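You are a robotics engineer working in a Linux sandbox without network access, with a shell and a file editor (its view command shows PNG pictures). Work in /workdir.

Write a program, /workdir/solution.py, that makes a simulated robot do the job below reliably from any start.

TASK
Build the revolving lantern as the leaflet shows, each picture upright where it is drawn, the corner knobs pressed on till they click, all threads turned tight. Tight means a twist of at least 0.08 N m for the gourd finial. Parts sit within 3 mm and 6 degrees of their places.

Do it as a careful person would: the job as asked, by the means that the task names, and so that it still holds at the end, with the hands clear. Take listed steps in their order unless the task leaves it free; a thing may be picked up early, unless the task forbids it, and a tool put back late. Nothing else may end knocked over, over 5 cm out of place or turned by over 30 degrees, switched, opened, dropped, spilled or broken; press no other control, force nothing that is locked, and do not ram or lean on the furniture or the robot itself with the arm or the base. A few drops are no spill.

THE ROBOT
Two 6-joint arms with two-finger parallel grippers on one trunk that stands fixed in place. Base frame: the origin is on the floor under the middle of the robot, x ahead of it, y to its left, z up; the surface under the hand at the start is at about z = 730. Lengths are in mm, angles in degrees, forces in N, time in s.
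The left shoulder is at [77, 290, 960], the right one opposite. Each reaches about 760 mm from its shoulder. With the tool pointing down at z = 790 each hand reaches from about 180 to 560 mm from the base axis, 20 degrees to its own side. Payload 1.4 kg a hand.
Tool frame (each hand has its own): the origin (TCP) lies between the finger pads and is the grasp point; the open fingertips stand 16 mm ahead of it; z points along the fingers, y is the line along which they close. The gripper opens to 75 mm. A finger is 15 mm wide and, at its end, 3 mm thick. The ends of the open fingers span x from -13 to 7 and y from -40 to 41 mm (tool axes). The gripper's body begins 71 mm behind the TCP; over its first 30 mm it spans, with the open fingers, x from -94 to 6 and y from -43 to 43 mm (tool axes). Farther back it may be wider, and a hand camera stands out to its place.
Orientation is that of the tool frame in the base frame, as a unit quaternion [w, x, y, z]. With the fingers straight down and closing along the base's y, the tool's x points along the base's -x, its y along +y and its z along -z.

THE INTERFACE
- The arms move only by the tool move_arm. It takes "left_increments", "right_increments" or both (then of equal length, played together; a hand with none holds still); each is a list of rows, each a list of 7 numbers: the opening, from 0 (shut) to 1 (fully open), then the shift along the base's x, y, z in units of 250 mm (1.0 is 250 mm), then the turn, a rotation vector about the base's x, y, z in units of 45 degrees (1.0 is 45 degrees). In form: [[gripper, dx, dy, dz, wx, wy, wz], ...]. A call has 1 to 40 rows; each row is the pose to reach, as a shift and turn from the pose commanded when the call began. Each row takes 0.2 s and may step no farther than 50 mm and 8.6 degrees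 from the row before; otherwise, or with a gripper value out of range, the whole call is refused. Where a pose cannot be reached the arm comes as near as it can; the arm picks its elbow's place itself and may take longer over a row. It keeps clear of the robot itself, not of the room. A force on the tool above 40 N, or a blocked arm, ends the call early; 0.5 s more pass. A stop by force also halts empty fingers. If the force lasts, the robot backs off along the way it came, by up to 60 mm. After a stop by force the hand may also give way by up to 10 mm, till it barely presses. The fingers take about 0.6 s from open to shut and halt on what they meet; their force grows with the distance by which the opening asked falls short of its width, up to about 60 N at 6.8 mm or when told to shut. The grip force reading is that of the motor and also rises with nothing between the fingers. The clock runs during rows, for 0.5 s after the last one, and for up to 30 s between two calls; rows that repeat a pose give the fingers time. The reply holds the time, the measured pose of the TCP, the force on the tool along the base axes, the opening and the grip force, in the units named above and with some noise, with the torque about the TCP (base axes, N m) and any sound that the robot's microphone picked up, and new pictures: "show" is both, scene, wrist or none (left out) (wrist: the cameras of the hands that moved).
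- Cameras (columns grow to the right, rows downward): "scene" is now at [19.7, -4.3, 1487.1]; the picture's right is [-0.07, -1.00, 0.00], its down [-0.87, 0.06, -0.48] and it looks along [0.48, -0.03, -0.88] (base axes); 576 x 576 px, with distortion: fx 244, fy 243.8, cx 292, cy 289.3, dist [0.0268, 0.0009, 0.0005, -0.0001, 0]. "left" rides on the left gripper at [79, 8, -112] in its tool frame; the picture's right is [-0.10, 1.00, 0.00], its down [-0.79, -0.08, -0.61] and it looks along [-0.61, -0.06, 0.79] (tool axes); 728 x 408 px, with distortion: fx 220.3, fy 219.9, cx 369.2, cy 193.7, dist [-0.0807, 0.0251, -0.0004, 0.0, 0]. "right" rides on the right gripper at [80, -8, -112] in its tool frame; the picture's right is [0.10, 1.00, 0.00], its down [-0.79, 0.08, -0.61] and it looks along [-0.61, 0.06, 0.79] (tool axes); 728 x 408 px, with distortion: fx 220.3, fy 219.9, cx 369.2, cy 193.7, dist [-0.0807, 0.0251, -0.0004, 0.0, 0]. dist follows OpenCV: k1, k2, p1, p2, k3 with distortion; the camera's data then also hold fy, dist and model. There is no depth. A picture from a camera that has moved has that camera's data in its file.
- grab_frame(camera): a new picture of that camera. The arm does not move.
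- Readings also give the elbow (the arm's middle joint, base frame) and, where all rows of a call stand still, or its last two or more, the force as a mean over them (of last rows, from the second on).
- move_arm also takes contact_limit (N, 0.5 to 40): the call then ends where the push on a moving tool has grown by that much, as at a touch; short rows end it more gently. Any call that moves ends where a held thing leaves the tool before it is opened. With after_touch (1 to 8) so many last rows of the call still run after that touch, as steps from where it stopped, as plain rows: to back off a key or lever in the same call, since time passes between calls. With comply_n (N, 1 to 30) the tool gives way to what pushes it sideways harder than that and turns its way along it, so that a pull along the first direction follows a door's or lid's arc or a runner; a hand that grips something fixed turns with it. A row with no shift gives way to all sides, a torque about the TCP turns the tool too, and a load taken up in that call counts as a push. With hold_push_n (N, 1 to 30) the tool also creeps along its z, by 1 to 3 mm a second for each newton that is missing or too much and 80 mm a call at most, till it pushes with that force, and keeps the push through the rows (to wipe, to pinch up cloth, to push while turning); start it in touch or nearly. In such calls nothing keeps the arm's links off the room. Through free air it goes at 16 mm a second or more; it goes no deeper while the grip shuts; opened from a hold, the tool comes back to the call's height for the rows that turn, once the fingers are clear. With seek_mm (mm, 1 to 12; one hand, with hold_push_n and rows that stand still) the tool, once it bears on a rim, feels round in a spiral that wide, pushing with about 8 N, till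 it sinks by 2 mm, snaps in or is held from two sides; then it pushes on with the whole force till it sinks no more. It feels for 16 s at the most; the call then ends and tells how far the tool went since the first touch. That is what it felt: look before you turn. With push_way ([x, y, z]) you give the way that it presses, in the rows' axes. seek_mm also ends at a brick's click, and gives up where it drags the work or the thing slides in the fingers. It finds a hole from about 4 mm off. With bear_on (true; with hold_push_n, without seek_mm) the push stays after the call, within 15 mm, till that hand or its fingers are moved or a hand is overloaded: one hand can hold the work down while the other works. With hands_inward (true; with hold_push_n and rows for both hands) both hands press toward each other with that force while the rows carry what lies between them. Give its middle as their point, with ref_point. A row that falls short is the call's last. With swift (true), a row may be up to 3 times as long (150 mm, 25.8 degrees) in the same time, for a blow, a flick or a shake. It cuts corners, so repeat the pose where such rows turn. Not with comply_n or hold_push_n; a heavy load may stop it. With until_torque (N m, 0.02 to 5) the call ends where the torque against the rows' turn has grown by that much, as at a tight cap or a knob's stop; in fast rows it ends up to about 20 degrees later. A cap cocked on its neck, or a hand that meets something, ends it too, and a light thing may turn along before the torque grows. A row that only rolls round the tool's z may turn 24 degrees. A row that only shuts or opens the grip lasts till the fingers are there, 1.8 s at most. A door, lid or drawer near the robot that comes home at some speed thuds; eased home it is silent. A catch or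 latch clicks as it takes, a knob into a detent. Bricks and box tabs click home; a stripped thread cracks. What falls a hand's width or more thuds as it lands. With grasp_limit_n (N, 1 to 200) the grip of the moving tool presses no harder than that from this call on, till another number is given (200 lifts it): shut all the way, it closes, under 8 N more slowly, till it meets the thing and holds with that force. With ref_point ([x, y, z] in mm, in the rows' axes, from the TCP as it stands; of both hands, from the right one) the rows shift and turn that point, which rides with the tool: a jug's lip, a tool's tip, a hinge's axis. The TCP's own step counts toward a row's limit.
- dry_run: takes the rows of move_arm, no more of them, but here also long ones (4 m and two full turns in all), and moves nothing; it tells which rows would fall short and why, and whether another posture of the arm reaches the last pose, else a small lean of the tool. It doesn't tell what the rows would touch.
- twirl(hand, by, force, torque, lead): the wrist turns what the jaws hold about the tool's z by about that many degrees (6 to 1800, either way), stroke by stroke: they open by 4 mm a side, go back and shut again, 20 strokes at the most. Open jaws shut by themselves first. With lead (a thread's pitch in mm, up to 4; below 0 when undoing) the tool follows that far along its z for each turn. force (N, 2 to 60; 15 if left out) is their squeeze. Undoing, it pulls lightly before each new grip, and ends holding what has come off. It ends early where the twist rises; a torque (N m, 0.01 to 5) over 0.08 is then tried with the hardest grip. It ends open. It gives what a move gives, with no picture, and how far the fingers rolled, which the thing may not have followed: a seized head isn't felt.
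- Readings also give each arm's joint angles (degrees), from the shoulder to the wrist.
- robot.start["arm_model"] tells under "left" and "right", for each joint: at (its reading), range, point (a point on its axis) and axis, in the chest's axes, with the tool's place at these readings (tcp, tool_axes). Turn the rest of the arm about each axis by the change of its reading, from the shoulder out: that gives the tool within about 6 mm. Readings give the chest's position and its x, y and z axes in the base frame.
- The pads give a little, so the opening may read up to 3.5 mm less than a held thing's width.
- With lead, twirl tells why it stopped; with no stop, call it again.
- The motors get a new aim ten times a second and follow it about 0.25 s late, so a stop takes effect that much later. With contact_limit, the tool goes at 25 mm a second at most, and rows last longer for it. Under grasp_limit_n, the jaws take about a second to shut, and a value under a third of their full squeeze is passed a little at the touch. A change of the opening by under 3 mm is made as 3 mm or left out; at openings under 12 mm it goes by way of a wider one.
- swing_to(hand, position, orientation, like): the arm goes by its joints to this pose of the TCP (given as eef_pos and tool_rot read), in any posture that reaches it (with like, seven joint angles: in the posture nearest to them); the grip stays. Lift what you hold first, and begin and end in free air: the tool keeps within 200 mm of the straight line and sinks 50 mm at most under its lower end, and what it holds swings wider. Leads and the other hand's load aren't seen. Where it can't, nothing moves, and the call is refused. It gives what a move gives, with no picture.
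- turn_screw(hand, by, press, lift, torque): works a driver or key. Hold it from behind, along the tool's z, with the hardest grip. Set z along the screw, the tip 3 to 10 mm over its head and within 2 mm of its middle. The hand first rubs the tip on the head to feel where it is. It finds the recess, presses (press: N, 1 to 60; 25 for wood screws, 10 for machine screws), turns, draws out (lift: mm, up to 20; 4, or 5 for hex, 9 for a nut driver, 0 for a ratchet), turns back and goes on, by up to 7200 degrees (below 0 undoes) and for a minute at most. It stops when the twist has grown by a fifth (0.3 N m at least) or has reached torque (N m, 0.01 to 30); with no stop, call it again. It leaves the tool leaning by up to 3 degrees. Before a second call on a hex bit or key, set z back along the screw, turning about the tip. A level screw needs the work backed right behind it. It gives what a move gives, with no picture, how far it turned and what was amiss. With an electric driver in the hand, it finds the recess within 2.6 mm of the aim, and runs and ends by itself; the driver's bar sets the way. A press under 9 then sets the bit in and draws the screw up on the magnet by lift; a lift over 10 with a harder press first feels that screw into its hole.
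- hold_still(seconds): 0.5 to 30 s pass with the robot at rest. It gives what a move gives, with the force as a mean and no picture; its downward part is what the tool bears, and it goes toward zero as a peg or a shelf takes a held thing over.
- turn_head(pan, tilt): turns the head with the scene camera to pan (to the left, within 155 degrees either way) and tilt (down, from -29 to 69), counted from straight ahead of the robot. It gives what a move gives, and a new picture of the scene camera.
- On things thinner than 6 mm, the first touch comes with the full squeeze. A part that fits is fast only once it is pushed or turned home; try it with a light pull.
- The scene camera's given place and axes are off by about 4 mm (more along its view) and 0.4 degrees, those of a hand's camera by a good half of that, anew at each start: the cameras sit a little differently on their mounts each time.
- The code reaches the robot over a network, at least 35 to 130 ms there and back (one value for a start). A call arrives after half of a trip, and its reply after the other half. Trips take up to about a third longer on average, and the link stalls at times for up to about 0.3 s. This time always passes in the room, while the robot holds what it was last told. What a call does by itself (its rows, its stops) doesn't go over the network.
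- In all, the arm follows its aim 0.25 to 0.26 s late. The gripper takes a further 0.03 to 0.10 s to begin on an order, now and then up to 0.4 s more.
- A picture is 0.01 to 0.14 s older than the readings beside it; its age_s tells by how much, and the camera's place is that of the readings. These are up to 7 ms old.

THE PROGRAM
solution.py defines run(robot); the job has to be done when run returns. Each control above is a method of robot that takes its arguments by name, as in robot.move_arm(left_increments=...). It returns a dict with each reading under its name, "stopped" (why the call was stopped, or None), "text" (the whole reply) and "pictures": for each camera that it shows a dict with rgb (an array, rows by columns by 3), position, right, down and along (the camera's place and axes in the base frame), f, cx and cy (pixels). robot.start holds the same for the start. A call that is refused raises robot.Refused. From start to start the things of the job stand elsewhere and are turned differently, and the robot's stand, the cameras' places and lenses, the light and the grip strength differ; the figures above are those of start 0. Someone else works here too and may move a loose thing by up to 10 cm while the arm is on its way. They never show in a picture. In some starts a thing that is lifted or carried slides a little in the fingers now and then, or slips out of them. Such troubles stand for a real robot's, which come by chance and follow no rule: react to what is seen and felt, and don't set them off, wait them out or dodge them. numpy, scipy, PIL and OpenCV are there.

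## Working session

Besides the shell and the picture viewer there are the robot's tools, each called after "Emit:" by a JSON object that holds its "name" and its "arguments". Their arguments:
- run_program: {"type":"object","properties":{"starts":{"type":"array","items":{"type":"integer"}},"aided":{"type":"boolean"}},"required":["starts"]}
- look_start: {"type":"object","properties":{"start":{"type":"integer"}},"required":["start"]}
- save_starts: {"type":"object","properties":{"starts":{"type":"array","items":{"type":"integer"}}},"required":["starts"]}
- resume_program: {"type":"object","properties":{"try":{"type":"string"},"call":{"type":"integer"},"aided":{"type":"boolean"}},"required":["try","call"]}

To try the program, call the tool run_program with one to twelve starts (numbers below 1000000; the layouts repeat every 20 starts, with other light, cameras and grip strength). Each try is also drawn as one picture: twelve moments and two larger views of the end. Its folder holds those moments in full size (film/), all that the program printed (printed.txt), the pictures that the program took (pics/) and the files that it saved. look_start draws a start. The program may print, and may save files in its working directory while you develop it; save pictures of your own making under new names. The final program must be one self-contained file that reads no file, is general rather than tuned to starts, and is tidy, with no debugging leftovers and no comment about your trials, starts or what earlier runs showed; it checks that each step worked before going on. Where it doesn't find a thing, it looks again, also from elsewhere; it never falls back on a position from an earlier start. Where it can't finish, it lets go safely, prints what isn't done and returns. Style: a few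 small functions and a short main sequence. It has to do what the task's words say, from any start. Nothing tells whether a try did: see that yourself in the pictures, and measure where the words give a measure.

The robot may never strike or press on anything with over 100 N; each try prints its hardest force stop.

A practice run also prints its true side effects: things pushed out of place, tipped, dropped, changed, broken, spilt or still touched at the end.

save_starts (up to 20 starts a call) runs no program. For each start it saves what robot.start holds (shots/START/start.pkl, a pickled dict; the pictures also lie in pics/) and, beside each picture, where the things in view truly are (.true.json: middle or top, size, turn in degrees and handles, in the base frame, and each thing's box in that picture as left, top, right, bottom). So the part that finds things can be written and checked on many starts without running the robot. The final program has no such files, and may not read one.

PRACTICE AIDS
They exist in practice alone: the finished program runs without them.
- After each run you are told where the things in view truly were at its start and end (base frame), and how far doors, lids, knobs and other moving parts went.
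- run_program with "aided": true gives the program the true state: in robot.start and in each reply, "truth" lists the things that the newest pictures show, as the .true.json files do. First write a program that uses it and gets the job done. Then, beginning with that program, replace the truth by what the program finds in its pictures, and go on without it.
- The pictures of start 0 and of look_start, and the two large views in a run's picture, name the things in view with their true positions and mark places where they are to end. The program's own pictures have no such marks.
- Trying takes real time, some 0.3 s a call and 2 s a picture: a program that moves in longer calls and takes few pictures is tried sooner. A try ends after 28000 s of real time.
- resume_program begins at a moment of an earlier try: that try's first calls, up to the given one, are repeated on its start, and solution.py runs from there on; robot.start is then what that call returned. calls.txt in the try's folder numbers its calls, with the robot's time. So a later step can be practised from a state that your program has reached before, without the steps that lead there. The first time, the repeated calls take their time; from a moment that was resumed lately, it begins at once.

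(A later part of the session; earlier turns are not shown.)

```bash
cd /workdir/dev; cat src/h_main.py; cat src/f_bench.py
```

```text
# ---------------------------------------------------------------- the base

FAR_VIEWS = ((0, 15, 190, 0), (45, 15, 160, 10), (-50, 15, 160, -10))
NEAR_VIEWS = ((-10, 25, 140, 0), (60, 0, 80, 10), (-75, 0, 100, -10))


def handy_site(picture, base):
    """A free place on the table where both arms reach the lantern well."""
    picture.free[:] = 1
    picture.claim(Shape([(block(90, 90, -24, 0), None)]), base)
    points = grid(TABLE)
    pixels = picture.pixels(carry(inv(picture.eye), points))
    hues = np.diff(np.log(cv2.blur(picture.colours(pixels), (3, 3)) + 10))
    under = look_up(picture.free, pixels) < .5
    around = ~under & (norm(points[..., :2] - base[:2, 3]) < 125)
    bare = under | (norm(hues - np.median(hues[around], 0)) < .09)
    room = 5 * cv2.distanceTransform(cv2.medianBlur(bare.astype('u1'), 3), cv2.DIST_L2, 5)
    cost = norm(points[..., :2] - HANDY) + 10 * np.maximum(100 - room, 0)
    return points.reshape(-1, 3)[cost.argmin(), :2]


def shift_base(bench, arm, place):
    """Lifts the base by the bridge between its wells, takes it to a place, and turns it as far as the arm can."""
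    site, options = arm.site(), []
    yaw, off = yaw_of(site), wrap(yaw_of(site) - FACING)
    for side, pitch, whole, share in itertools.product((0, 180), (0, 15, -15, 30), (-off, np.copysign(360, off) - off), (1, .7, .4, 0)):
        grip, turn = aim((0, 0, -1), side, pitch), whole * share
        stops = [at(*site[:2, 3], DECK, yaw), at(*site[:2, 3], DECK + 22, yaw)]
        stops += [at(*place, DECK + 22, yaw + step) for step in np.linspace(0, turn, 6)] + [at(*place, DECK, yaw + turn)]
        if abs(turn) < 230:
            cost = effort(arm, [stop @ grip for stop in stops], np.zeros((1, 3)), 30, 15) + abs(pitch) / 3 + abs(turn) / 20
            options.append((cost + (share < 1) * (60 + abs(wrap(off + turn)) / 4), grip, stops))
    for cost, grip, stops in sorted(options, key=lambda option: option[0])[:8]:
        if arm.reaches(arm.series([stop @ grip for stop in stops])):
            break
    log('shift', round(cost), 'pitch', round(np.degrees(np.arccos(-grip[2, 2]))), round(yaw), '->', round(yaw_of(stops[-1])), place)
    arm.opening = 50
    bench.swing(arm, arm.solve(at(z=60) @ site @ grip)[0])
    if not arm.sight(arm.photo(), BASE, drift=1):
        raise Trouble('the base is not where it was')
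    arm.settle(arm.site() @ grip @ at(z=-16), 4)
    if not arm.sight(arm.photo(), BASE, drift=1):
        raise Trouble('the base is not where it was')
    arm.settle(arm.site() @ grip)
    width = arm.grip(0, grasp_limit_n=40)
    log('base width', width)
    if abs(width - 26.5) < 2.5:
        path = []
        for before, after in zip(stops, stops[1:]):
            count = int(max(norm((after - before)[:3, 3]) / (4 if after[2, 3] != before[2, 3] else 15), abs(yaw_of(inv(before) @ after)) / 6)) + 1
            for share in np.arange(1, count + 1) / count:
                path.append(at(*(before + (after - before) * share)[:3, 3], yaw_of(before) + yaw_of(inv(before) @ after) * share) @ grip)
        arm.follow(arm.series(path, arm.read), free=False)
        log('carried', arm.width, (inv(stops[-1]) @ arm.tool() @ inv(grip))[:3, 3], arm.reply[arm.side + '_ft_force'])
        arm.expect(arm.tool() @ inv(grip), 3, 3)
    withdraw(arm, 48, 80)
    if not arm.sight(arm.photo(), BASE):
        raise Trouble('the base is not where it was put')


def set_base(bench):
    """Puts the base where both arms reach it, its plate to the far side, and lets both learn their errors on it.

    On its way the base may rest on a tray's rim, so what the arm learns meanwhile is not kept.
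    """
    left, right = bench.arms
    for _ in range(4):
        try:
            place = handy_site(bench.find_base(), right.site())
            bench.learn(right, FAR_VIEWS)
            for _ in range(4):
                if norm(right.site()[:2, 3] - place) > 20 or abs(yaw_of(right.site()) - FACING) > 6:
                    with right.unlearning():
                        shift_base(bench, right, place)
            bench.learn(right, NEAR_VIEWS)
            left.expect(right.site(), 4, 1)
            bench.learn(left, FAR_VIEWS + NEAR_VIEWS)
            return
        except (Trouble, bench.robot.Refused) as trouble:
            log('TROUBLE', trouble)
            withdraw(right, 48)
    raise Trouble('the base cannot be put in place')


# ---------------------------------------------------------------- the job

STEPS = [*(('candle', at(*well, -12)) for well in WELLS), ('spindle', at(z=-12)), ('drum', at(z=34)), ('wheel', at(z=98)),
         *(('post', at(x, y, -12)) for y in (-60, 60) for x in (60, -60)),
         ('moon panel', at(-60, 0, 0, 90)), ('carp panel', at(0, 60)), ('star panel', at(60, 0, 0, 90)), ('lotus panel', at(0, -60)),
         ('roof', at(z=126)), *(('knob', at(x, y, 134)) for y in (60, -60) for x in (-60, 60)), ('finial', at(z=148))]
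FASTEN = {'knob': press_home, 'finial': screw_home}


def get_clear(part, seat):
    """After a hitch, lifts the hand that was at work, with the part if it still has it and that is not caught."""
    arm, kind = part.arm, part.kind
    if part.held is not None and holds(arm, kind) and not arm.caught:
        height = (inv(arm.site() @ seat) @ arm.tool() @ part.held)[2, 3]
        arm.load = [(kind.shape, part.held)]
        arm.move(at(z=max(kind.depth + kind.skirt + 25 - height, 10)) @ arm.tool(), 8)
    else:
        part.held = None
        withdraw(arm, kind.opening)


def recover(bench, part, steps, hitch, attempt):
    """Gets clear and looks afresh where things are."""
    if part:
        get_clear(part, steps[0][1])
    if isinstance(hitch, Lost) and bench.lantern is BASE:
        if part.held is not None:
            put_back(bench, part.arm, part)
        set_base(bench)
    elif isinstance(hitch, Lost):
        bench.find_lantern()
    if not part or part.free:
        bench.survey([name for name, _ in steps], 25 * (attempt % 3 - 1))


def choose(bench, name):
    """The nearest loose part with that name, with the arm on its side."""
    part = min((part for part in bench.loose if part.kind.name == name), key=lambda part: part.frame[0, 3], default=None)
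    if not part:
        raise Trouble(f'no {name} is to be seen')
    part.arm = bench.nearest(part.frame[:3, 3])
    part.arm.caught = False
    if bench.lookout is not part.arm.mate:
        bench.park(part.arm)
    return part


def install(bench, steps):
    """Does the first of the steps, trying again after a hitch."""
    (name, seat), part, hitch = steps[0], None, None
    log('=====', name)
    for attempt in range(7):
        try:
            if hitch:
                recover(bench, part, steps, hitch, attempt)
            if not part or part.free:
                part = choose(bench, name)
                plan = approach(bench, part.arm, part, seat, attempt // 2)
                take(bench, part.arm, part, plan)
            if not part.arm.caught:
                insert(bench, part.arm, part, plan.seat, attempt // 2)
            if name in FASTEN:
                FASTEN[name](bench, part.arm, part, plan.seat)
            release(bench, part.arm, part, plan.seat)
            bench.loose.remove(part)
            bench.lantern += part.kind.shape.moved(plan.seat, part.kind.traced)
            return
        except (Trouble, bench.robot.Refused) as trouble:
            log('TROUBLE', trouble)
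            hitch = trouble
    if part:
        get_clear(part, seat)
        if part.held is not None:
            put_back(bench, part.arm, part)
    raise Trouble(f'the {name} cannot be fitted ({hitch})')


def run(robot):
    bench, steps = Bench(robot), list(STEPS)
    try:
        set_base(bench)
        bench.survey([name for name, _ in steps])
        while steps:
            install(bench, steps)
            steps.pop(0)
    except (Trouble, robot.Refused) as trouble:
        print(f'Stopped: {trouble}. Not fitted: {", ".join(name for name, _ in steps)}.')
    with contextlib.suppress(Trouble, robot.Refused):
        bench.park()


# ---------------------------------------------------------------- the bench: what stands where

PARK = np.array([-40, 5, 85, 80, 90, -20.])
HANDY, FACING = (350, -55), -7
# Where the idle hand may stand to watch the lantern: ahead of it, to the hand's own side, above the deck, yaw and pitch.
LOOKOUTS = [(x, y, z, yaw, pitch) for x, yaw in ((-40, 5), (30, 5), (90, 45))
            for y, z, pitch in itertools.product((145, 190, 240), (120, 165, 215), (15, 35))]
# From where a hand looks over its tray: ahead of its middle, outward from it, and the yaw.
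TRAY_VIEWS = ((-110, -40, 0), (-10, -40, 0), (0, -30, 80), (-60, -60, 45))


def grid(z, spacing=5.):
    """Points over the part of the table that the arms reach."""
    x, y = np.meshgrid(np.arange(150, 720, spacing), np.arange(-720, 560, spacing), indexing='ij')
    return np.stack([x, y, np.full(x.shape, z)], -1)


def tray_spots(picture):
    """Places on and round the trays, which are the bluest wide things on the table."""
    points = grid(TRAY)
    pixels = picture.pixels(carry(inv(picture.eye), points))
    rgb = cv2.blur(picture.colours(pixels), (3, 3)) + 10
    hues, lit = np.diff(np.log(rgb)), (rgb.sum(-1) > .55 * np.median(rgb.sum(-1))) & (look_up(picture.free, pixels) > .5)
    bluest = lit & (hues.sum(-1) > np.percentile(hues.sum(-1)[lit], 85))
    tray = cv2.medianBlur((lit & (norm(hues - np.median(hues[bluest], 0)) < .045)).astype('u1'), 3)
    near = cv2.dilate(tray, np.ones((17, 17)))
    for column, row, columns, rows, _ in cv2.connectedComponentsWithStats(near)[2][1:]:
        near[row:row + rows, column:column + columns] = 1
    return points[near > 0]


def identify(pictures, spots, names):
    """The parts with these names, the large ones first. What one picture suggests has to hold up in the others."""
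    parts = []
    for kind in (kind for kind in KINDS.values() if kind.name in names):
        shape, period = (DRUM_AFAR, 120) if kind.shape is DRUM else (kind.shape + kind.holder, kind.period)
        count, guesses, found = names.count(kind.name), [], []
        for picture in pictures:
            for _, frame in hunt(picture, shape, kind.tint, period, spots, count + 2):
                if all(norm((frame - guess)[:2, 3]) > 6 or abs(wrap(yaw_of(inv(guess) @ frame), period)) > 10 for guess in guesses):
                    guesses.append(frame)
        for merit, frame in sorted((confirm(pictures, shape, guess) for guess in guesses), key=lambda entry: -entry[0]):
            if merit > .2 and all(norm((frame - other)[:2, 3]) > 25 for _, other in found):
                found.append((merit, frame))
        log('identify', kind.name, np.array([merit for merit, _ in found[:count + 2]]))
        for merit, frame in found[:count]:
            parts.append(Part(kind, frame))
            for picture in pictures:
                picture.claim(shape, frame)
    return parts


class Bench:
    """The arms, the loose parts, and the lantern as far as it is built."""

    def __init__(self, robot):
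        self.robot, self.arms = robot, [Arm(robot, side) for side in ('left', 'right')]
        self.arms[0].mate, self.arms[1].mate = self.arms[::-1]
        self.cast = colour_cast(robot.start['pictures']['scene'])
        self.loose, self.lantern, self.lookout = None, BASE, None

    def things(self, arm, but=None):
        """Points on the lantern and the loose parts; before the survey, wherever parts might be."""
        if self.loose is None:
            points = grid(895., 25.).reshape(-1, 3)
            others = [points[norm(points[:, :2] - arm.site()[:2, 3]) > 190]]
        else:
            others = [carry(part.frame, part.kind.shape.cloud) for part in self.loose if part is not but and part.held is None]
        return np.vstack([carry(arm.site(), self.lantern.cloud), *others])

    def swing(self, arm, angles):
        arm.swing(angles, np.vstack([self.things(arm), arm.mate.cloud(arm.mate.read)]))

    def nearest(self, point):
        return min(self.arms, key=lambda arm: norm(arm.pivots[0, :2] - point[:2]))

    def park(self, but=None):
        for arm in self.arms[::-1] if self.lookout is self.arms[1] else self.arms:
            if arm is not but and np.abs(arm.read - PARK).max() > 10:
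                self.swing(arm, PARK)
        self.lookout = None

    def doubt(self, arm, angles, tools):
        """How unsure it stays where the arm's load is at these poses, if the other arm looks on from these angles."""
        other, (shape, held), total = arm.mate, arm.load[0], 0
        back = inv(other.truly(angles)[0] @ other.lens())
        fingers, lantern = seen_from(inv(other.lens()), hand(12)), back @ other.site()
        for tool, weight in zip(tools, (1, .4)):
            tool = lantern @ inv(arm.site()) @ tool
            covers = fingers + seen_from(tool, arm.bodies()[:-1])
            depth = unit((tool @ held - tool @ arm.lens())[:3, 3])
            total += weight / (worth(other.camera, shape, tool @ held, depth, covers + [(self.lantern, lantern)]) + .5)
        return total + 2 / (worth(other.camera, self.lantern, lantern, lantern[:3, 2], covers) + .5)

    def post_lookout(self, arm, tools, skip):
        """Brings the other hand to where it best sees the arm's load, clear of the arm at these poses."""
        other, options = arm.mate, []
        side, cloud = np.sign(other.pivots[0, 1]), np.vstack([self.things(other), *map(arm.cloud, arm.series(tools))])
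        for x, y, z, yaw, pitch in LOOKOUTS:
            angles, miss = other.solve(aim(other.site()[:3, 3] + (x, side * y, z), -side * yaw, pitch))
            if miss < 25 and other.gap(angles, cloud, 12) > 38:
                there = np.abs(other.read - angles).max() < 5
                options.append((self.doubt(arm, angles, tools[1:]) * (.7 if there else 1), there, angles))
        options.sort(key=lambda option: option[0])
        for doubt, there, angles in options[skip:] + options[:skip]:
            if there or other.reaches([angles]):
                if not there:
                    other.opening = 12
                    self.swing(other, angles)
                log('lookout', round(doubt, 2), len(options), there, other.tool()[:3, 3] - other.site()[:3, 3])
                self.lookout = other
                return
        self.park(arm)

    def relay(self, arm):
        """The arm's tool in the frame of the lookout's tool, by way of the lantern that both have seen."""
        return inv(self.lookout.tool()) @ self.lookout.site() @ inv(arm.site()) @ arm.tool()

    def overview(self):
        self.park()
        return Picture(self.robot.grab_frame(camera='scene')['pictures']['scene'], self.cast)

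    def peer(self, arm, goal, opening=OPENING):
        """A picture by the hand at goal, or None if it cannot get there."""
        angles, miss = arm.solve(goal)
        self.park(arm)
        if miss < 60 and arm.gap(angles, self.things(arm), OPENING, arm.load) > 20 and arm.reaches([angles]):
            arm.opening = arm.opening if arm.load else opening
            self.swing(arm, angles)
            return arm.photo()
        log('no view', goal[:3, 3], round(miss))

    def view(self, arm, turn=0., pitch=25., back=80., cant=0., drift=1.):
        """Looks at the lantern, turned from the arm's own side. Tells whether it was seen."""
        top = arm.site()[:3, 3] + (0, 0, self.lantern.cloud[:, 2].max())
        picture = self.peer(arm, aim(top, arm.heading(top) + turn, pitch, back, cant))
        return picture is not None and arm.sight(picture, self.lantern, arm.load, drift)

    def learn(self, arm, views):
        """Learns the arm's errors from views of the base."""
        if sum(self.view(arm, *view, drift=0.) for view in views) < 2:
            raise Trouble(f'the {arm.side} hand does not see the base')

    def find_base(self):
        """Finds the bare base in the head's picture, which it returns."""
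        picture = self.overview()
        for part in self.loose or ():
            picture.claim(part.kind.shape, part.frame)

        def redness(frame):
            colours = picture.colours(picture.pixels(carry(inv(picture.eye) @ frame, PLATE)))
            return (colours @ (1, -2, 1)).sum() / colours.sum()

        found = hunt(picture, BASE_AFAR, red, 180, grid(DECK).reshape(-1, 3), 1)
        if not found:
            raise Trouble('the base is not to be seen')
        frame = min((found[0][1] @ at(yaw=yaw) for yaw in (0, 180)), key=redness)
        log('base', round(found[0][0], 2), frame[:2, 3], yaw_of(frame), redness(frame), redness(frame @ at(yaw=180)))
        for arm in self.arms:
            arm.expect(frame, 6, 3)
        return picture

    def find_lantern(self):
        """Finds the partly built lantern, which may have been shifted, first by the head and then by a free hand."""
        picture, arm = self.overview(), min(self.arms, key=lambda arm: len(arm.load))
        before, shifts = arm.site(), np.array(list(itertools.product(range(-120, 121, 3), repeat=2)))
        frames = poses(np.pad(shifts[norm(shifts).argsort()], ((0, 0), (0, 4)))) @ before
        scores = search(picture, self.lantern, inv(picture.eye) @ frames, reach=1.5)
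        log('lantern', scores.max(), scores[0], frames[scores.argmax()][:2, 3])
        for frame, turn in itertools.product((frames[scores.argmax()], before), (0, 30)):
            arm.expect(frame, 6, 3)
            if self.view(arm, turn, 20):
                arm.mate.expect(arm.site(), 3, 1)
                return
        arm.expect(before, 6, 3)
        raise Lost('the lantern is not to be found')

    def survey(self, names, shift=0):
        """Looks from the head and then from both hands, each over its own tray, where the parts with these names stand."""
        pictures, site = [self.overview()], self.arms[1].site()
        pictures[0].claim(self.lantern.moved(site) + STAND, at())
        spots = tray_spots(pictures[0])
        for arm in self.arms:
            side = np.sign(arm.pivots[0, 1])
            own = spots[side * (spots[:, 1] - site[1, 3]) > 0]
            for x, y, yaw in TRAY_VIEWS if len(own) else ():
                middle = np.percentile(own, (3, 97), axis=0).mean(0)
                picture = self.peer(arm, aim(middle + (x + shift, side * (y - shift), 215), side * yaw), 12)
                if picture:
                    picture.eye = arm.eye()
                    for shape, frame in (self.lantern, arm.site()), (STAND, at()), *seen_from(arm.tool(), hand(12)):
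                        picture.claim(shape, frame)
                    pictures.append(picture)
        self.loose = identify(pictures, spots, names)
```

```bash
cd /workdir/dev; cat src/a_geom.py src/c_parts.py; cat ed.py devhook.py sm.sh lg.sh; ls /workdir /workdir/runs 2>/dev/null | head -80
```

```text
import contextlib
import dataclasses
import functools
import itertools

import cv2
import numpy as np
from scipy.linalg import block_diag
from scipy.spatial import ConvexHull
from scipy.spatial.transform import Rotation


# ---------------------------------------------------------------- poses (4 x 4, mm and degrees)

def pose(place=(0, 0, 0), turn=(0, 0, 0)):
    """A pose from a position and a rotation vector."""
    out = np.eye(4)
    out[:3, :3] = cv2.Rodrigues(np.radians(np.array(turn, float)))[0]
    out[:3, 3] = place
    return out


def at(x=0., y=0., z=0., yaw=0.):
    return pose((x, y, z), (0, 0, yaw))


def inv(frame):
    out = np.eye(4)
    out[:3, :3] = frame[:3, :3].T
    out[:3, 3] = -frame[:3, 3] @ frame[:3, :3]
    return out


def carry(frame, points):
    return np.asarray(points, float) @ frame[:3, :3].T + frame[:3, 3]


def turn_of(frame):
    return Rotation.from_matrix(frame[:3, :3]).as_rotvec(degrees=True)


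def yaw_of(frame):
    return np.degrees(np.arctan2(frame[1, 0], frame[0, 0]))


def wrap(angle, period=360):
    return (angle + period / 2) % period - period / 2


def norm(vectors):
    return np.linalg.norm(vectors, axis=-1)


def unit(vectors):
    return vectors / (norm(vectors)[..., None] + 1e-12)


# ---------------------------------------------------------------- solids

class Piece:
    """A convex solid."""

    def __init__(self, corners):
        self.corners = np.array(corners, float)
        hull = ConvexHull(self.corners)
        self.planes, self.faces = np.unique(hull.equations.round(6), axis=0), self.corners[hull.simplices]

    def outline(self, eye):
        """The closed chain of corners that bounds the solid as seen from eye."""
        rays = self.corners - eye
        ahead = unit(unit(rays).mean(0))
        across = unit(np.cross(ahead, (.36, .48, .8)))
        flat = rays @ np.c_[across, np.cross(ahead, across)] / np.maximum(rays @ ahead, 1e-3)[:, None]
        return self.corners[cv2.convexHull(flat.astype('f4'), returnPoints=False, clockwise=True)[:, 0]]

    def blocks(self, eye, points, reach):
        """Whether the sight lines to the points, taken reach times as long, pass through it."""
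        start = self.planes[:, :3] @ eye + self.planes[:, 3]
        slope = (points - eye) @ self.planes[:, :3].T
        slope[np.abs(slope) < 1e-9] = 1e-9
        cross = -start / slope
        enter = np.where(slope < 0, cross, 0).max(1)
        return enter < np.where(slope > 0, cross, reach).min(1).clip(max=reach)

    def cloud(self):
        """Points spread over its surface, about 6 mm apart."""
        count = int(np.ptp(self.corners, axis=0).max() / 6) + 1
        shares = np.array([(a, b, count - a - b) for a in range(count + 1) for b in range(count + 1 - a)]) / count
        points = (shares @ self.faces).reshape(-1, 3)
        return points[np.unique((points / 6).round(), axis=0, return_index=True)[1]]

    def gap(self, points):
        return (points @ self.planes[:, :3].T + self.planes[:, 3]).max(-1)


def ring(radius, z, x=0., y=0., count=32):
    angle = np.arange(count) * 2 * np.pi / count
    return np.c_[x + radius * np.cos(angle), y + radius * np.sin(angle), np.full(count, z)]


def oblong(half_x, half_y, z, x=0., y=0.):
    return np.array([(x + a * half_x, y + b * half_y, z) for a, b in ((1, 1), (-1, 1), (-1, -1), (1, -1))], float)


def turned(*profile, count=32):
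    """A solid of revolution from (radius, z) pairs."""
    return Piece(np.vstack([ring(radius, z, count=count) for radius, z in profile]))


def block(half_x, half_y, low, high, x=0., y=0.):
    return Piece(np.vstack([oblong(half_x, half_y, z, x, y) for z in (low, high)]))


# ---------------------------------------------------------------- the parts, each in its own frame with z up

TABLE, TRAY, DECK = 730., 736., 754.
CORNERS = ((60, 60), (-60, 60), (-60, -60), (60, -60))
WELLS = ((0, 33), (0, -33))

BASE = Shape([(block(75, 75, -14, 0), None), (block(75, 75, -.1, 0), lacquer), (block(2, 36, -1, 2.5, 74.5), None)], [
    (loop[::-1], lacquer) for loop in [oblong(4.5, 35, 0, 70), ring(4.05, 0)]
    + [oblong(5.1, 5.1, 0, *corner) for corner in CORNERS] + [ring(19.6, 0, *well) for well in WELLS]])
BASE_AFAR = Shape([(block(75, 75, -14, 0), red)], [(loop, bright) for loop, _ in BASE.marks[1:]])
PLATE = np.linspace((70, -30, 0), (70, 30, 0), 21)
CANDLE = Shape([(turned((17.5, 0), (19, 1.5), (19, 25)), None)], [(ring(18.7, 25), bright)])
SPINDLE = Shape([(turned((6, 12), (6, 99)), yellow), (turned((2.5, 0), (4, 3), (4, 12)), yellow),
                 (turned((2.7, 99), (2.7, 117), (1, 122)), None)])
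SPINDLE_HOLDER = Shape([(turned((15, 0), (15, 10)), None)])
DRUM = Shape([(turned((7, 53), (7, 64)), yellow), (turned((40.5, 0), (40.5, 52)), None)],
             [(ring(38.8, 52)[::-1], bright), (ring(3, 64)[::-1], bright)])
DRUM_AFAR = Shape([(turned((7, 53), (7, 64)), yellow), (turned((40.5, 0), (40.5, 52)), None)], [(ring(37, 52), dark)]
                  + [(carry(at(yaw=yaw), oblong(14, 2.5, 52.5, 22)), tint) for yaw in (0, 120, 240) for tint in (yellow, bright)])
WHEEL = Shape([(turned((40, 0), (40, 7)), yellow), (turned((7, 0), (7, 17)), None)], [(ring(7, 17), red), (ring(3, 17)[::-1], lacquer)])
GROOVE = ((9.05, -1.8, 13), (9.05, -1.8, 131), (9.05, 1.8, 131), (9.05, 1.8, 13))
POST = Shape([(block(9, 9, 12, 138), yellow), (Piece([*oblong(3.5, 3.5, 0), *block(5, 5, 2, 12).corners]), yellow),
              (turned((4, 138), (4, 152), (1.5, 160)), yellow)],
             [(carry(at(yaw=yaw), GROOVE), bright) for yaw in (0, 90, 180, 270)])
POST_HOLDER = Shape([(block(12, 12, 0, 10), yellow)])
FIELD = ((-46.5, -1.55, 6), (46.5, -1.55, 6), (46.5, -1.55, 118), (-46.5, -1.55, 118))
PANELS = {tint: Shape([(Piece([*oblong(52, 1.5, 0), *block(54.5, 1.5, 4, 124).corners]), yellow)],
                      [(oblong(50, 1.5, 124.1), bright)] + [(carry(at(yaw=yaw), FIELD), tint) for yaw in (0, 180)])
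          for tint in (red, gold, blue, green)}
STILE = Shape([(block(4, 1.5, 4, 124, x=-50.5), wood)])
RACK = Shape([(block(43, 6, 0, 10), None)])
ROOF = Shape([(block(75, 75, 0, 8), None), (block(75, 75, 7.9, 8), lacquer), (turned((8.5, 8), (8.5, 20)), None),
              (turned((3, 20), (3, 30)), None)],
             [(loop[::-1], lacquer) for x, y in CORNERS for loop in (ring(4.6, 8, x, y), oblong(20, 20, 8, x * .483, y * .483))])
KNOB = Shape([(turned((9, 0), (9, 11), (7.6, 16), (4.3, 21.5)), gold)])
FINIAL = Shape([(turned((11.5, 0), (12.5, 12), (6.5, 19)), gold), (turned((6, 19), (8.2, 24.4), (6.5, 28), (1, 34)), gold)])

FINGER = [(x, y, z) for z, low, high, thick in ((16, -3, 7, 3), (-14, -19, 7, 13), (-48, -45, 7, 24.5), (-71, -48, 7, 24.5))
          for x in (low, high) for y in (0, thick)]
FINGERS = [Shape([(Piece(np.array(FINGER) * (1, side, 1)), None)]) for side in (1, -1)]
PALM = Shape([(Piece([(x, y, z) for x in (-94, 7) for y in (-46, 46) for z in (-67, -240)]), None)])
HOUSING = Shape([(Piece([(x, y, z) for x, z in ((97, -96), (113, -117), (80, -150), (0, -200), (0, -110))
                         for y in (-32, 32)]), None)])
BALL = 60 * unit(np.array([way for way in itertools.product(range(-2, 3), repeat=3) if max(map(abs, way)) == 2], float))
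STAND = Shape([(block(125, 440, 800, 866, x=38), None)] + [(Piece([*ring(58, 860, 60, y, 12), *ring(58, 1200, 60, y, 12)]), None) for y in (300, -300)])


def hand(width):
    """The gripper's shapes with their frames in the tool's frame."""
    return [(FINGERS[0], at(y=width / 2)), (FINGERS[1], at(y=-width / 2)), (PALM, at())]
def rep(f, a, b, n=1):
    s = open('/workdir/dev/src/' + f.replace('.py', '') + '.py').read()
    assert s.count(a) >= 1 and (n == 0 or s.count(a) == n), (f, s.count(a), a)
    open('/workdir/dev/src/' + f.replace('.py', '') + '.py', 'w').write(s.replace(a, b))
def swap(f, start, end, new):
    s = open('/workdir/dev/src/' + f.replace('.py', '') + '.py').read()
    assert s.count(start) == 1, (f, start, s.count(start))
    i = s.index(start); j = s.index(end, i + 1) if end else len(s)
    open('/workdir/dev/src/' + f.replace('.py', '') + '.py', 'w').write(s[:i] + new + s[j:])


# ================= development hooks =================
import os as _os, threading as _th, pickle as _pk, traceback as _tb, time as _time
np.set_printoptions(precision=2, suppress=True, linewidth=220)
_LOG = open('log.txt', 'w')
_N = [0, 0.]
def log(*a):
    print(f'[{_N[0]}|{_N[1]:.0f}]', *a, file=_LOG, flush=True)
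def _bark():
    log('WATCHDOG'); _os._exit(3)
_t = _th.Timer(WATCH, _bark); _t.daemon = True; _t.start()
_find = find; _FITS = []; _FF = open('fits.pkl', 'wb')
def _name(shape):
    return next((n for n, v in globals().items() if v is shape), None) or next((f'FINGERS[{i}]' for i in (0, 1) if FINGERS[i] is shape), shape)
def find(picture, shape, place, spread, covers=(), **k):
    out = _find(picture, shape, place, spread, covers, **k)
    f0 = place(np.zeros(len(spread))); J = np.array([np.r_[(c := inv(f0) @ place(s))[:3, 3], turn_of(c)] for s in .1 * np.eye(len(spread))]) / .1
    nm = _name(shape)
    _FITS.append(dict(call=_N[0], eye=picture.eye, shape=nm if isinstance(nm, str) else 'LANTERN' if len(shape.solids) > 5 else 'PART', solids=[(p.corners, t and t.__name__) for p, t in shape.solids], marks=[(l, t.__name__) for l, t in shape.marks], prior=f0, post=place(out[0]), spread=J.T @ spread @ J, cov=J.T @ out[1] @ J, share=out[2],
                      covers=[(_name(c) if isinstance(_name(c), str) else [p.corners for p in c.pieces], f) for c, f in covers]))
    _pk.dump(_FITS[-1], _FF); _FF.flush()
    return out
_TRUTH = []
class _Robot:
    def __init__(s, r): s._r = r; s.start = r.start; s.Refused = r.Refused
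    def __getattr__(s, n):
        f = getattr(s._r, n)
        def call(*a, **k):
            r = f(*a, **k); _N[0] += 1; _N[1] = r.get('t', _N[1])
            if r.get('truth') and r.get('pictures'): _TRUTH.append((_N[0], _N[1], r['truth'])); _pk.dump(_TRUTH, open('truth.pkl', 'wb'))
            extra = [l for l in r.get('text', '').split('\n') if l and not any(l.startswith(p) for p in ('t:', 'left_', 'right_', 'chest', 'head pan', 'left joints', 'right joints')) and n != 'grab_frame']
            if n == 'dry_run' and 'short' not in r['text']: extra = []
            if extra: log('   TEXT', n, ' | '.join(extra)[:400])
            return r
        return call
_identify = identify
def identify(pictures, spots, names):
    _pk.dump(dict(pics=[(p.rgb.round().clip(0, 255).astype('u1'), p.focal, p.middle, p.dist, p.eye, p.free > .5) for p in pictures], spots=spots, names=names, truth=_TRUTH[-len(pictures):]), open(f'view{_N[0]}.pkl', 'wb'))
    return _identify(pictures, spots, names)
_install = install
def install(bench, steps):
    keep = lambda o, skip: {k: v for k, v in vars(o).items() if k not in skip}
    _pk.dump(dict(call=_N[0], left=len(steps), arms=[keep(a, ('robot', 'load', 'reply', 'mate', 'camera')) for a in bench.arms], cast=bench.cast, lookout=bench.lookout and bench.arms.index(bench.lookout), lenses=[keep(a.camera, ('rgb', 'free', 'levels')) for a in bench.arms],
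                  loose=[(p.kind.name, p.frame) for p in bench.loose], first=globals().get('_FIRST'), bare=bench.lantern is BASE,
                  solids=[(p.corners, t and t.__name__) for p, t in bench.lantern.solids], marks=[(l, t.__name__) for l, t in bench.lantern.marks]), open(f'state{_N[0]}.pkl', 'wb'))
    _install(bench, steps)
def _restore(robot):
    import base64, zlib
    st = _pk.loads(zlib.decompress(base64.b64decode(STATE))); bench = object.__new__(Bench); bench.robot, bench.cast, bench.arms = robot, st['cast'], []; _N[0] = st['call']
    for d in st['arms']:
        a = object.__new__(Arm); vars(a).update(d); a.robot, a.load, a.reply = robot, [], robot.start; bench.arms.append(a)
    bench.arms[0].mate, bench.arms[1].mate = bench.arms[::-1]
    for a, d in zip(bench.arms, st['lenses']): a.camera = object.__new__(Picture); vars(a.camera).update(d)
    bench.lookout = None if st['lookout'] is None else bench.arms[st['lookout']]; bench.loose = [Part(KINDS[n], f) for n, f in st['loose']]
    bench.lantern = BASE if st['bare'] else Shape([(Piece(c), t and globals()[t]) for c, t in st['solids']], [(l, globals()[t]) for l, t in st['marks']])
    if st['first'] and '_FIRST' in globals(): _FIRST.extend(st['first'])
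    return bench, list(STEPS[-st['left']:])
_run = run
def run(robot):
    t0 = _time.time()
    try:
        _run(_Robot(robot))
    except Exception:
        log(_tb.format_exc()); print(_tb.format_exc().split(chr(10))[-2][-90:])
    log('real', _time.time() - t0, 'cpu', _time.process_time())
#!/bin/bash
# sm.sh run : one line a start
for d in $(ls -d /workdir/runs/$1_start* | sort -V); do echo "== ${d##*start}: $(tail -1 $d/log.txt | cut -c1-40)"; grep "=====\|TROUBLE\|STUCK\|Error" $d/log.txt | sed 's/===== //; s/.*STUCK.*/S/; s/ panel//; s/TROUBLE the/!/; s/is not where it was/lost/; s/\[\([0-9]*\)|\([0-9]*\)\] /\1:/' | cut -c1-60| tr '\n' ' '; echo; done
#!/bin/bash
# lg.sh run start [grep -v pattern]
sed 's/\(learn [a-z]* [a-z]* [0-9.]* \[[^]]*\]\).*/\1/' /workdir/runs/$1_start$2/log.txt | grep -v "joints allow\|^ \|^$\|Traceback" | grep -v "${3:-zzzz}" | sed 's/  */ /g; s/\[ /[/g' | cut -c1-${W:-170}
/workdir:
__pycache__
dev
pics
runs
shots
solution.py
start0
tab.py

/workdir/runs:
002_start1
003_start0
004_start0
005_start0
005_start1
005_start2
006_start0
006_start1
006_start19
007_start0
008_start0
008_start1
009_start0
010_start0
011_start0
012_start0
013_start0
014_start0
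015_start0
016_start0
017_start0
018_start0
019_start0
020_start0
021_start0
022_start0
023_start0
024_start0
025_start0
026_start0
027_start0
029_start0
029_start1
029_start10
029_start11
029_start2
029_start3
029_start4
029_start5
029_start6
029_start7
029_start8
029_start9
030_start1
030_start11
030_start13
030_start3
030_start4
030_start5
030_start7
030_start9
031_start1
032_start3
033_start1
033_start3
034_start3
035_start11
035_start13
035_start17
035_start2
035_start3
035_start4
035_start5
035_start6
035_start7
035_start9
036_start0
036_start11
036_start17
```

```bash
cd /workdir/dev; ./sm.sh 040; grep -l "arm was blocked" ../runs/040_*/log.txt; grep -h -B6 -A6 "arm was blocked" ../runs/040_*/log.txt | cut -c1-200
```

```text
== 63: [776|1684] real 2863.7481808662415 cpu 3
80:candle 109:candle 138:spindle 165:drum 195:wheel 222:post 258:post 290:post 319:post 346:moon 376:carp 406:star 438:lotus 470:roof 500:knob 531:knob 561:knob 592:knob 628:finial 
== 64: [78|143] identify post [1.53 1.43 1.27 0

== 65: [931|1841] real 2921.586421251297 cpu 41
80:candle 109:candle 138:spindle 167:drum 200:wheel 230:post S S S S S S S S S 287:post S S S S S 329:post 358:post S 391:moon 421:carp 452:star 485:lotus S 521:roof 554:knob 586:knob 617:knob 651:knob 686:finial 718:! fingers missed the finial on its stud 752:! finial lost 788:! finial lost 824:! finial lost 862:! finial lost 900:! finial lost 929:TROUBLE no finial is to be seen 
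== 66: [79|151] identify lotus panel [0.9  0.27

== 67: [1093|2368] WATCHDOG
79:candle 108:candle 137:spindle 166:drum 196:wheel 225:post 262:post S S S S S S 312:post 342:post 376:moon S 408:carp 443:star S 483:lotus S S S S 526:roof 531:! roof lost S S S S S S S S S S S S S S 651:! roof does not go into its seat S S S S S S S S S S S S S S 728:! roof does not go into its seat S S 753:! lantern lost S S S S S S S S S S S S S S 813:! roof does not go into its seat S S S S S S S S S S S S S S 870:! roof does not go into its seat S S S 899:knob 931:knob 961:knob 993:knob 1023:finial 
== 68: [870|1657] real 2751.8878626823425 cpu 3
79:candle 108:candle 135:spindle 165:drum 193:wheel 223:post S 266:post 295:post S 327:post S 359:moon 392:carp S S S 424:! lantern lost S S S S S S S 478:star S S S S S 530:lotus S 570:roof 600:knob 608:! knob lost 645:! knob lost 686:! knob lost 727:! knob lost 774:! knob lost 820:! knob lost 867:! knob lost 
== 72: [910|2321] real 3547.9564156532288 cpu 4
79:candle S 111:candle S 143:spindle 172:drum 200:wheel 229:post S S S S S S S S S S S S S S 298:! post does not go into its seat 322:post 355:post 385:post S S 421:moon 452:carp 481:star S S S S S S S S 537:lotus 571:roof 604:knob 636:knob 668:knob 699:knob 730:finial 735:! finial lost 
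== 73: [924|2082] real 3476.3818407058716 cpu 4
80:candle S 112:candle 118:! candle lost 177:spindle 206:drum 237:wheel 269:post 305:post S 335:post 364:post 393:moon 425:carp 459:star 493:lotus S S S S S S S S S S S S S S 594:! lotus does not go into its seat 614:roof 647:knob 679:knob 707:knob 742:knob 776:finial 
== 75: [787|2111] real 3333.1076200008392 cpu 3
79:candle 108:candle 137:spindle 169:drum 200:wheel 230:post 259:post S 291:post 320:post 349:moon 381:carp 410:star S S 447:lotus 478:roof 511:knob 542:knob 575:knob 606:knob 636:finial 
== 76: [798|2169] real 3295.810218334198 cpu 37
76:candle 105:candle 134:spindle 163:drum 192:wheel 221:post 254:post 285:post 314:post 347:moon 379:carp 409:star 442:lotus S 479:roof 509:knob 541:knob 576:knob 607:knob 637:finial 
== 78: [833|1760] real 2984.773627758026 cpu 38
79:candle S 112:candle 143:spindle S S S S S S 191:drum 219:wheel 248:post S 287:post 318:post 347:post 377:moon 412:carp 443:star 479:lotus S S 522:roof 553:knob 585:knob 616:knob S 653:knob 684:finial 
== 79: [873|1894] real 3239.994403362274 cpu 43
79:candle 110:candle 137:spindle 166:drum 194:wheel 223:post S 260:post S S S S S S S 311:post 340:post S 372:moon S S 412:carp 446:star 475:lotus S S S S S S S 522:! lantern lost S S 556:roof 589:knob 621:knob 656:knob 690:knob 723:finial 
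../runs/040_start63/log.txt
[615|1276] learn left slip 0.87 [-0.17  0.09  0.69 -0.01  0.   -0.  ] 0.87 [-0.04  0.71  0.41  0.88 -0.95  2.76 -0.26  1.22 -0.63]
[615|1276] END True [ 0.96 -0.29  2.58] [-0.17 -0.18 -0.04]
[617|1282] press 11 [-1.57 -0.37 -0.09] [2.2, -1.5, 10.9]
[618|1283] press 15 [-2.99 -1.61 -2.44] [2.5, -2.5, 15.7]
[619|1285] press 19 [-3.78 -2.45 -4.6 ] [0.7, -0.7, 18.5]
[620|1287] press 23 [-4.99 -3.83 -6.93] [0.0, 0.0, 22.0]
[621|1289]    TEXT move_arm stops so far: 1 | stopped in row 6 (left hand): the arm was blocked; the commanded pose is now the measured one
[621|1289] press 27 [-1.52 -0.13 -1.07] [-1.2, 0.7, 3.4]
[622|1290]    TEXT swing_to stops so far: 1
[623|1292]    TEXT move_arm heard: snap | stops so far: 2 | stopped in row 9 (left hand): the arm was blocked; the commanded pose is now the measured one
[623|1292] press 31 [-1.35 -0.49 -0.28] [-1.2, 1.1, 2.0]
[624|1293]    TEXT swing_to stops so far: 2
[625|1296]    TEXT move_arm stops so far: 2
[626|1297]    TEXT move_arm stops so far: 2
[627|1299]    TEXT move_arm stops so far: 2
[628|1302]    TEXT move_arm stops so far: 2
```

```bash
cd /workdir/dev; cat src/b_see.py
```

```text
# ---------------------------------------------------------------- pictures

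def soft(value, low, high):
    return np.clip((value - low) / (high - low), 0, 1)


def red(rgb):
    r, g, b = np.moveaxis(rgb, -1, 0)
    return soft((r + b - 2 * g) / (r + g + b + 60), .01, .14) * soft((r - g) / (r + g + 40), .02, .12)


def lacquer(rgb):
    """Red paint in the light, against other colours and against the dark of a hole or a side."""
    return red(rgb) * soft(rgb[..., 0], 25, 130)


def yellow(rgb):
    r, g, b = np.moveaxis(rgb, -1, 0)
    return soft((np.minimum(r, g) - b) / (g + b + 30), .02, .18)


def gold(rgb):
    r, g, b = np.moveaxis(rgb, -1, 0)
    return soft((np.minimum(r, g) - b) / (g + b + 30), .1, .5)


def wood(rgb):
    r, g, b = np.moveaxis(rgb, -1, 0)
    return yellow(rgb) * (1 - soft((np.minimum(r, g) - b) / (g + b + 30), .36, .52))


def green(rgb):
    r, g, b = np.moveaxis(rgb, -1, 0)
    return soft((g - np.maximum(r, b)) / (g + r + 30), -.02, .16)


def blue(rgb):
    r, g, b = np.moveaxis(rgb, -1, 0)
    return soft((b - r) / (b + r + 30), .05, .3)


def pale(rgb):
    return 1 - soft(np.ptp(rgb, axis=-1) / (rgb.max(-1) + 30), .2, .35)


def dark(rgb):
    return -bright(rgb)


def bright(rgb):
    return np.log(rgb.sum(-1) + 30)


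def look_up(image, pixels):
    grid = np.clip(pixels, -9, 2000).astype('f4').reshape(len(pixels), -1, 2)
    found = cv2.remap(image, grid, None, cv2.INTER_LINEAR, borderMode=cv2.BORDER_REPLICATE)
    return found.reshape(pixels.shape[:-1] + image.shape[2:])


def colour_cast(data):
    """A camera's colour cast, from the dark greys in a picture, which are mostly the robot's own."""
    pixels = np.asarray(data['rgb'], 'f4')[::2, ::2].reshape(-1, 3) + .5
    pixels = pixels[(pixels[:, 1] > 20) & (pixels[:, 1] < 80)]
    hues, middle = np.log(pixels / pixels[:, 1:2]), np.zeros(3, 'f4')
    for width in (.25, .15, .1, .08, .06):
        middle = np.median(hues[np.abs(hues - middle).max(1) < width], 0)
    return np.exp(middle) / np.float32((1, 1, .98))


class Picture:
    """One picture with its lens; points are given in the camera's frame."""

    def __init__(self, data, cast=1):
        self.rgb, self.levels = np.asarray(data['rgb'], 'f4') / cast, {}
        self.focal = np.array([data['f'], data.get('fy', data['f'])])
        self.middle = np.array([data['cx'], data['cy']])
        self.dist = np.array(data.get('dist', np.zeros(5)), float)
        self.size = np.array(self.rgb.shape[1::-1])
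        self.free = np.ones(self.rgb.shape[:2], 'f4')
        self.eye = pose(data['position'])
        self.eye[:3, :3] = Rotation.from_matrix(np.c_[data['right'], data['down'], data['along']]).as_matrix()

    def pixels(self, points):
        flat = points[..., :2] / np.maximum(points[..., 2:], 1.)
        x, y = np.moveaxis(flat, -1, 0)
        r2 = x * x + y * y
        k1, k2, p1, p2, _ = self.dist
        skew = np.stack([2 * p1 * x * y + p2 * (r2 + 2 * x * x), p1 * (r2 + 2 * y * y) + 2 * p2 * x * y], -1)
        return (flat * (1 + k1 * r2 + k2 * r2 * r2)[..., None] + skew) * self.focal + self.middle

    def rays(self, pixels):
        lens = np.array([[self.focal[0], 0, self.middle[0]], [0, self.focal[1], self.middle[1]], [0, 0, 1]])
        flat = cv2.undistortPointsIter(np.array(pixels, float).reshape(-1, 1, 2), lens, self.dist, None, None,
                                       (cv2.TERM_CRITERIA_COUNT, 30, 0))[:, 0]
        return np.c_[flat, np.ones(len(flat))]

    def shows(self, pixels, margin=3):
        return ((pixels > margin) & (pixels < self.size - 1 - margin)).all(-1)

    def overlooks(self, points):
        """Whether it looks down steeply enough on points in the base frame to tell where they are."""
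        return unit(self.eye[:3, 3] - points)[..., 2] > .6

    def colours(self, pixels):
        return look_up(self.rgb, pixels)

    def level(self, pixels, tint, blur):
        if (tint, blur) not in self.levels:
            self.levels[tint, blur] = cv2.GaussianBlur(tint(self.rgb).astype('f4'), (0, 0), blur)
        return look_up(self.levels[tint, blur], pixels)

    def claim(self, shape, frame):
        """Marks the pixels of a thing that has been found, so that they count for no other."""
        for piece in shape.pieces:
            points = carry(inv(self.eye) @ frame, np.vstack([piece.corners, piece.cloud]))
            points = points[unit(points)[:, 2] > .35]
            if len(points):
                cv2.fillConvexPoly(self.free, cv2.convexHull(self.pixels(points).round().astype('i4')), 0.)

    def edges(self, pixels, outward, tint, width):
        """How far outward each pixel's edge lies, where the tint falls off, and how clear it is."""
        steps = np.arange(-width - 1.5, width + 1.6, .5)
        level = tint(self.colours(pixels[:, None] + outward[:, None] * steps[:, None]))
        fall = level[:, :-6] + level[:, 1:-5] + level[:, 2:-4] - level[:, 4:-2] - level[:, 5:-1] - level[:, 6:]
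        best = (fall * (1 - .3 * (steps[3:-3] / width) ** 2)).argmax(1)
        shift, clear = steps[3:-3][best], fall[np.arange(len(best)), best] / 3
        near = np.arange(-2, 2.1, .5)
        for _ in range(2):
            rgb = self.colours(pixels[:, None] + outward[:, None] * (shift[:, None] + near)[..., None])
            contrast = rgb[:, 0] - rgb[:, -1]
            share = ((rgb - rgb[:, -1:]) * contrast[:, None]).sum(-1) / (contrast ** 2).sum(-1).clip(1)[:, None]
            shift = shift + np.clip(share.clip(0, 1).sum(1) * .5 - 2.25, -.75, .75)
        return shift, soft(clear, .1, .4) * soft(norm(contrast), 8, 30)


class Shape:
    """A body of convex pieces, and flat marks on it: loops with the tint inside if counterclockwise from above.

    Both are given with the tint that sets them off, or pieces with None if their outline is not to be looked for.
    """

    def __init__(self, solids, marks=()):
        self.solids, self.marks = list(solids), list(marks)
        self.pieces = [piece for piece, _ in solids]

    def __add__(self, other):
        return Shape(self.solids + other.solids, self.marks + other.marks)

    def moved(self, frame, traced=True):
        return Shape([(Piece(carry(frame, piece.corners)), tint if traced else None) for piece, tint in self.solids],
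                     [(carry(frame, loop), tint) for loop, tint in self.marks if traced])

    def cloud(self):
        return np.vstack([piece.cloud for piece in self.pieces])

    def samples(self, picture, frame, covers=(), spacing=3.):
        """Visible points on its edges, their directions and tints; frame and covers are in the camera's frame."""
        eye = inv(frame)[:3, 3]
        loops = [(piece.outline(eye), tint, piece) for piece, tint in self.solids if tint]
        loops += [(loop, tint, None) for loop, tint in self.marks
                  if abs(unit(np.cross(loop[1] - loop[0], loop[2] - loop[1])) @ unit(loop.mean(0) - eye)) > .2]
        points, ways, tints = [np.zeros((0, 3))], [np.zeros((0, 3))], []
        for loop, tint, own in loops:
            sides = np.roll(loop, -1, 0) - loop
            sight = loop + sides / 2 - eye
            length = norm(np.cross(sides, unit(sight))) / norm(sight) * picture.focal[0]
            ends = np.r_[0, np.cumsum(length)]
            count = int(np.clip(ends[-1] / spacing, 10, 240))
            along = (np.arange(count) + .5) * ends[-1] / count
            side = np.searchsorted(ends, along) - 1
            point = loop[side] + sides[side] * ((along - ends[side]) / length[side])[:, None]
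            way = unit(sides[side])
            outside = point + unit(np.cross(point - eye, way)) * .004 * norm(point - eye)[:, None]
            seen = np.ones(count, bool)
            for piece in self.pieces:
                if piece is not own:
                    seen &= ~(piece.blocks(eye, outside, 9.) if own else piece.blocks(eye, point, .995))
            points.append(point[seen])
            ways.append(way[seen])
            tints += [tint] * seen.sum()
        points, ways, tints = np.vstack(points), np.vstack(ways), np.array(tints, object)
        ahead = carry(frame, points)
        seen = picture.shows(picture.pixels(ahead)) & (ahead[:, 2] > 10)
        seen &= ~hidden(ahead, covers)
        return points[seen], ways[seen], tints[seen]


def seen_from(frame, bodies):
    """Shapes with their frames, given in another frame."""
    return [(shape, frame @ place) for shape, place in bodies]


def hidden(points, covers, margin=.008):
    """Which points (camera frame) lie behind, or within an angle of, the covers: (shape, frame) pairs."""
    out = np.zeros(len(points), bool)
    nudges = margin * np.array([(1, 0, 0), (-1, 0, 0), (0, 1, 0), (0, -1, 0)])
    spread = (points + nudges[:, None] * points[:, 2:]).reshape(-1, 3)
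    for shape, frame in covers:
        back = inv(frame)
        local = carry(back, spread)
        for piece in shape.pieces:
            out |= piece.blocks(back[:3, 3], local, .995).reshape(4, -1).any(0)
    return out


def normals(picture, frame, points, ways):
    pixels = picture.pixels(carry(frame, points))
    way = unit(picture.pixels(carry(frame, points + .1 * ways)) - pixels)
    return pixels, np.c_[-way[:, 1], way[:, 0]]


def worth(picture, shape, frame, way, covers):
    """How much a picture would tell of a shape's shift along a way; all is given in the camera's frame."""
    points, ways, _ = shape.samples(picture, frame, covers)
    points, ways = carry(frame, points), ways @ frame[:3, :3].T
    distance = norm(points) / 170
    weights = np.minimum(distance ** 2, 1 / distance) * picture.shows(picture.pixels(points), 30)
    return (unit(np.cross(points, ways)) @ way) ** 2 @ weights


def rarity(outward):
    """Weights under which edges of a rare direction, such as a rod's ends, are not outvoted by the others."""
    weights = ((outward @ outward.T) ** 8).sum(1) ** -.6
    return weights / weights.sum()


def fit(picture, shape, place, spread, start, covers=(), widths=(4, 3, 2, 1.5)):
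    """Fits unknowns of covariance spread so that the shape's edges meet those in the picture.

    place(unknowns) is the shape's frame in the camera's. Blur may shift all edges of a tint a little in or out.
    Returns the unknowns, their covariance and the share of the edges that was found.
    """
    points, ways, tints = shape.samples(picture, place(start), covers)
    if len(points) < 8:
        return start, spread, 0.
    count, kinds = len(start), list(dict.fromkeys(tints))
    swell = np.array([tints == tint for tint in kinds], float).T
    prior = block_diag(np.linalg.inv(spread), np.eye(len(kinds)) / .25 ** 2)
    x = np.r_[start, np.zeros(len(kinds))]
    for width in widths:
        pixels, outward = normals(picture, place(x[:count]), points, ways)
        shift, weight = np.zeros(len(pixels)), np.zeros(len(pixels))
        for tint in kinds:
            these = tints == tint
            shift[these], weight[these] = picture.edges(pixels[these], outward[these], tint, width)
        shift -= swell @ x[count:]
        nudged = np.array([picture.pixels(carry(place(x[:count] + step), points)) for step in .01 * np.eye(count)])
        slopes = np.c_[((nudged - pixels) * outward).sum(-1).T / .01, swell]
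        step = np.zeros(len(x))
        for scale in np.geomspace(width / 2, width / 5, 4):
            trust = weight / (1 + ((shift - slopes @ step) / scale) ** 2) / max(scale, .6) ** 2
            information = prior + slopes.T @ (slopes * trust[:, None])
            step = np.linalg.solve(information, slopes.T @ (trust * shift) - prior @ x)
        x = x + step
    share = rarity(outward) @ ((np.abs(shift - slopes @ step) < .8) & (weight > .25))
    return x[:count], np.linalg.inv(information)[:count, :count], share


def search(picture, shape, frames, covers=(), reach=2.5):
    """How well the shape matches the picture in each of many frames near to the first."""
    points, ways, tints = shape.samples(picture, frames[0], covers, spacing=6.)
    if not len(points):
        return np.zeros(len(frames))
    turns, places = frames[:, :3, :3].transpose(0, 2, 1), frames[:, None, :3, 3]
    pixels = picture.pixels(points @ turns + places)
    way = unit(picture.pixels((points + .1 * ways) @ turns + places) - pixels)
    outward = np.stack([-way[..., 1], way[..., 0]], -1) * reach
    score, weights = np.zeros(len(frames)), rarity(outward[0] / reach)
    for tint in set(tints):
        these = tints == tint
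        inner, outer = (picture.level(pixels[:, these] + side * outward[:, these], tint, reach / 2) for side in (-1, 1))
        counts = picture.shows(pixels[:, these]) * look_up(picture.free, pixels[:, these] - outward[:, these])
        score += ((inner - outer).clip(-.3, .6) * counts) @ weights[these]
    return score


def poses(twists):
    """Many poses at once, from rows of a shift and a rotation vector."""
    out = np.tile(np.eye(4), (len(twists), 1, 1))
    out[:, :3, :3], out[:, :3, 3] = Rotation.from_rotvec(twists[:, 3:], degrees=True).as_matrix(), twists[:, :3]
    return out


def find(picture, shape, place, spread, covers=()):
    """Like fit, for one shape, but first tries many values of the unknowns."""
    frame = place(np.zeros(len(spread)))
    nudged = [inv(frame) @ place(step) for step in .1 * np.eye(len(spread))]
    slopes = np.array([np.r_[change[:3, 3], turn_of(change)] for change in nudged]) / .1
    draws = np.random.default_rng(0).normal(size=(1500, len(spread))) @ np.linalg.cholesky(spread).T
    draws[0], best = 0, np.zeros(len(spread))
    for scale, reach in ((1.2, 3.), (.3, 2.)):
        trials = best + scale * draws
        best = trials[search(picture, shape, frame @ poses(trials @ slopes), covers, reach).argmax()]
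    found = fit(picture, shape, place, spread, best, covers)
    for scale in (.1, .2, .3, .45, .6):
        if found[2] < .88:
            trials = found[0] + scale * draws[1:]
            start = trials[search(picture, shape, frame @ poses(trials @ slopes), covers, 1.2).argmax()]
            again = fit(picture, shape, place, spread, start, covers, (2.5, 2, 1.5, 1.5))
            found = again if again[2] > found[2] + .04 else found
    return found


def sharpen(picture, shape, frame):
    """The best score of an upright shape near a frame, and the frame that gives it."""
    trials = frame @ poses(np.random.default_rng(0).uniform(-1, 1, (400, 6)) * (6, 6, 0, 0, 0, 7))
    scores = search(picture, shape, inv(picture.eye) @ trials, reach=1.2)
    return scores.max(), trials[scores.argmax()]


def hunt(picture, shape, tint, period, spots, count):
    """Tries an upright shape on the spots where its tint shows. Returns the best distinct scores and frames."""
    back, step = inv(picture.eye), min(period, 15)
    ahead = carry(back, spots[:, None] + np.outer((.2, .5, .85), (0, 0, shape.cloud[:, 2].max())))
    pixels = picture.pixels(ahead)
    tinted = picture.level(pixels, tint, 2.5) * look_up(picture.free, pixels) > .2
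    spots = spots[(tinted & picture.shows(pixels) & (ahead[..., 2] > 80)).any(1) & picture.overlooks(spots)]
    tiles, scores, frames, found = spots[:, :2] // 120, [np.zeros(0)], [np.zeros((0, 4, 4))], []
    for tile in np.unique(tiles, axis=0):
        near = spots[(tiles == tile).all(1)]
        near = near[norm(near - near.mean(0)).argsort()]
        for yaw in np.arange(0, period, step / 2 if period > 90 else step):
            frames.append(poses(np.c_[near, np.tile((0, 0, yaw), (len(near), 1))]))
            scores.append(search(picture, shape, back @ frames[-1], reach=2.))
    scores, frames = np.hstack(scores), np.vstack(frames)
    while len(scores) and len(found) < count:
        found.append(sharpen(picture, shape, frames[scores.argmax()]))
        apart = norm(frames[:, :2, 3] - found[-1][1][:2, 3]) > 25
        scores, frames = scores[apart], frames[apart]
    return sorted(found, key=lambda entry: -entry[0])


def confirm(pictures, shape, frame):
    """How much all the pictures speak for an upright shape near a frame, and the frame that they agree on."""
    merit, frames, weights = 0, [frame], [1e-9]
    for picture in (picture for picture in pictures if picture.overlooks(frame[:3, 3])):
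        pixels = picture.pixels(carry(inv(picture.eye) @ frame, shape.cloud))
        inside = picture.shows(pixels)
        score, best = sharpen(picture, shape, frame)
        merit += score * inside.mean() - .1 * (inside * look_up(picture.free, pixels)).mean()
        frames.append(best)
        weights.append(max(score * inside.mean(), .01) ** 3)
    place = np.average([best[:3, 3] for best in frames], 0, weights)
    return merit, at(*place, yaw_of(frames[np.argmax(weights)]))
```

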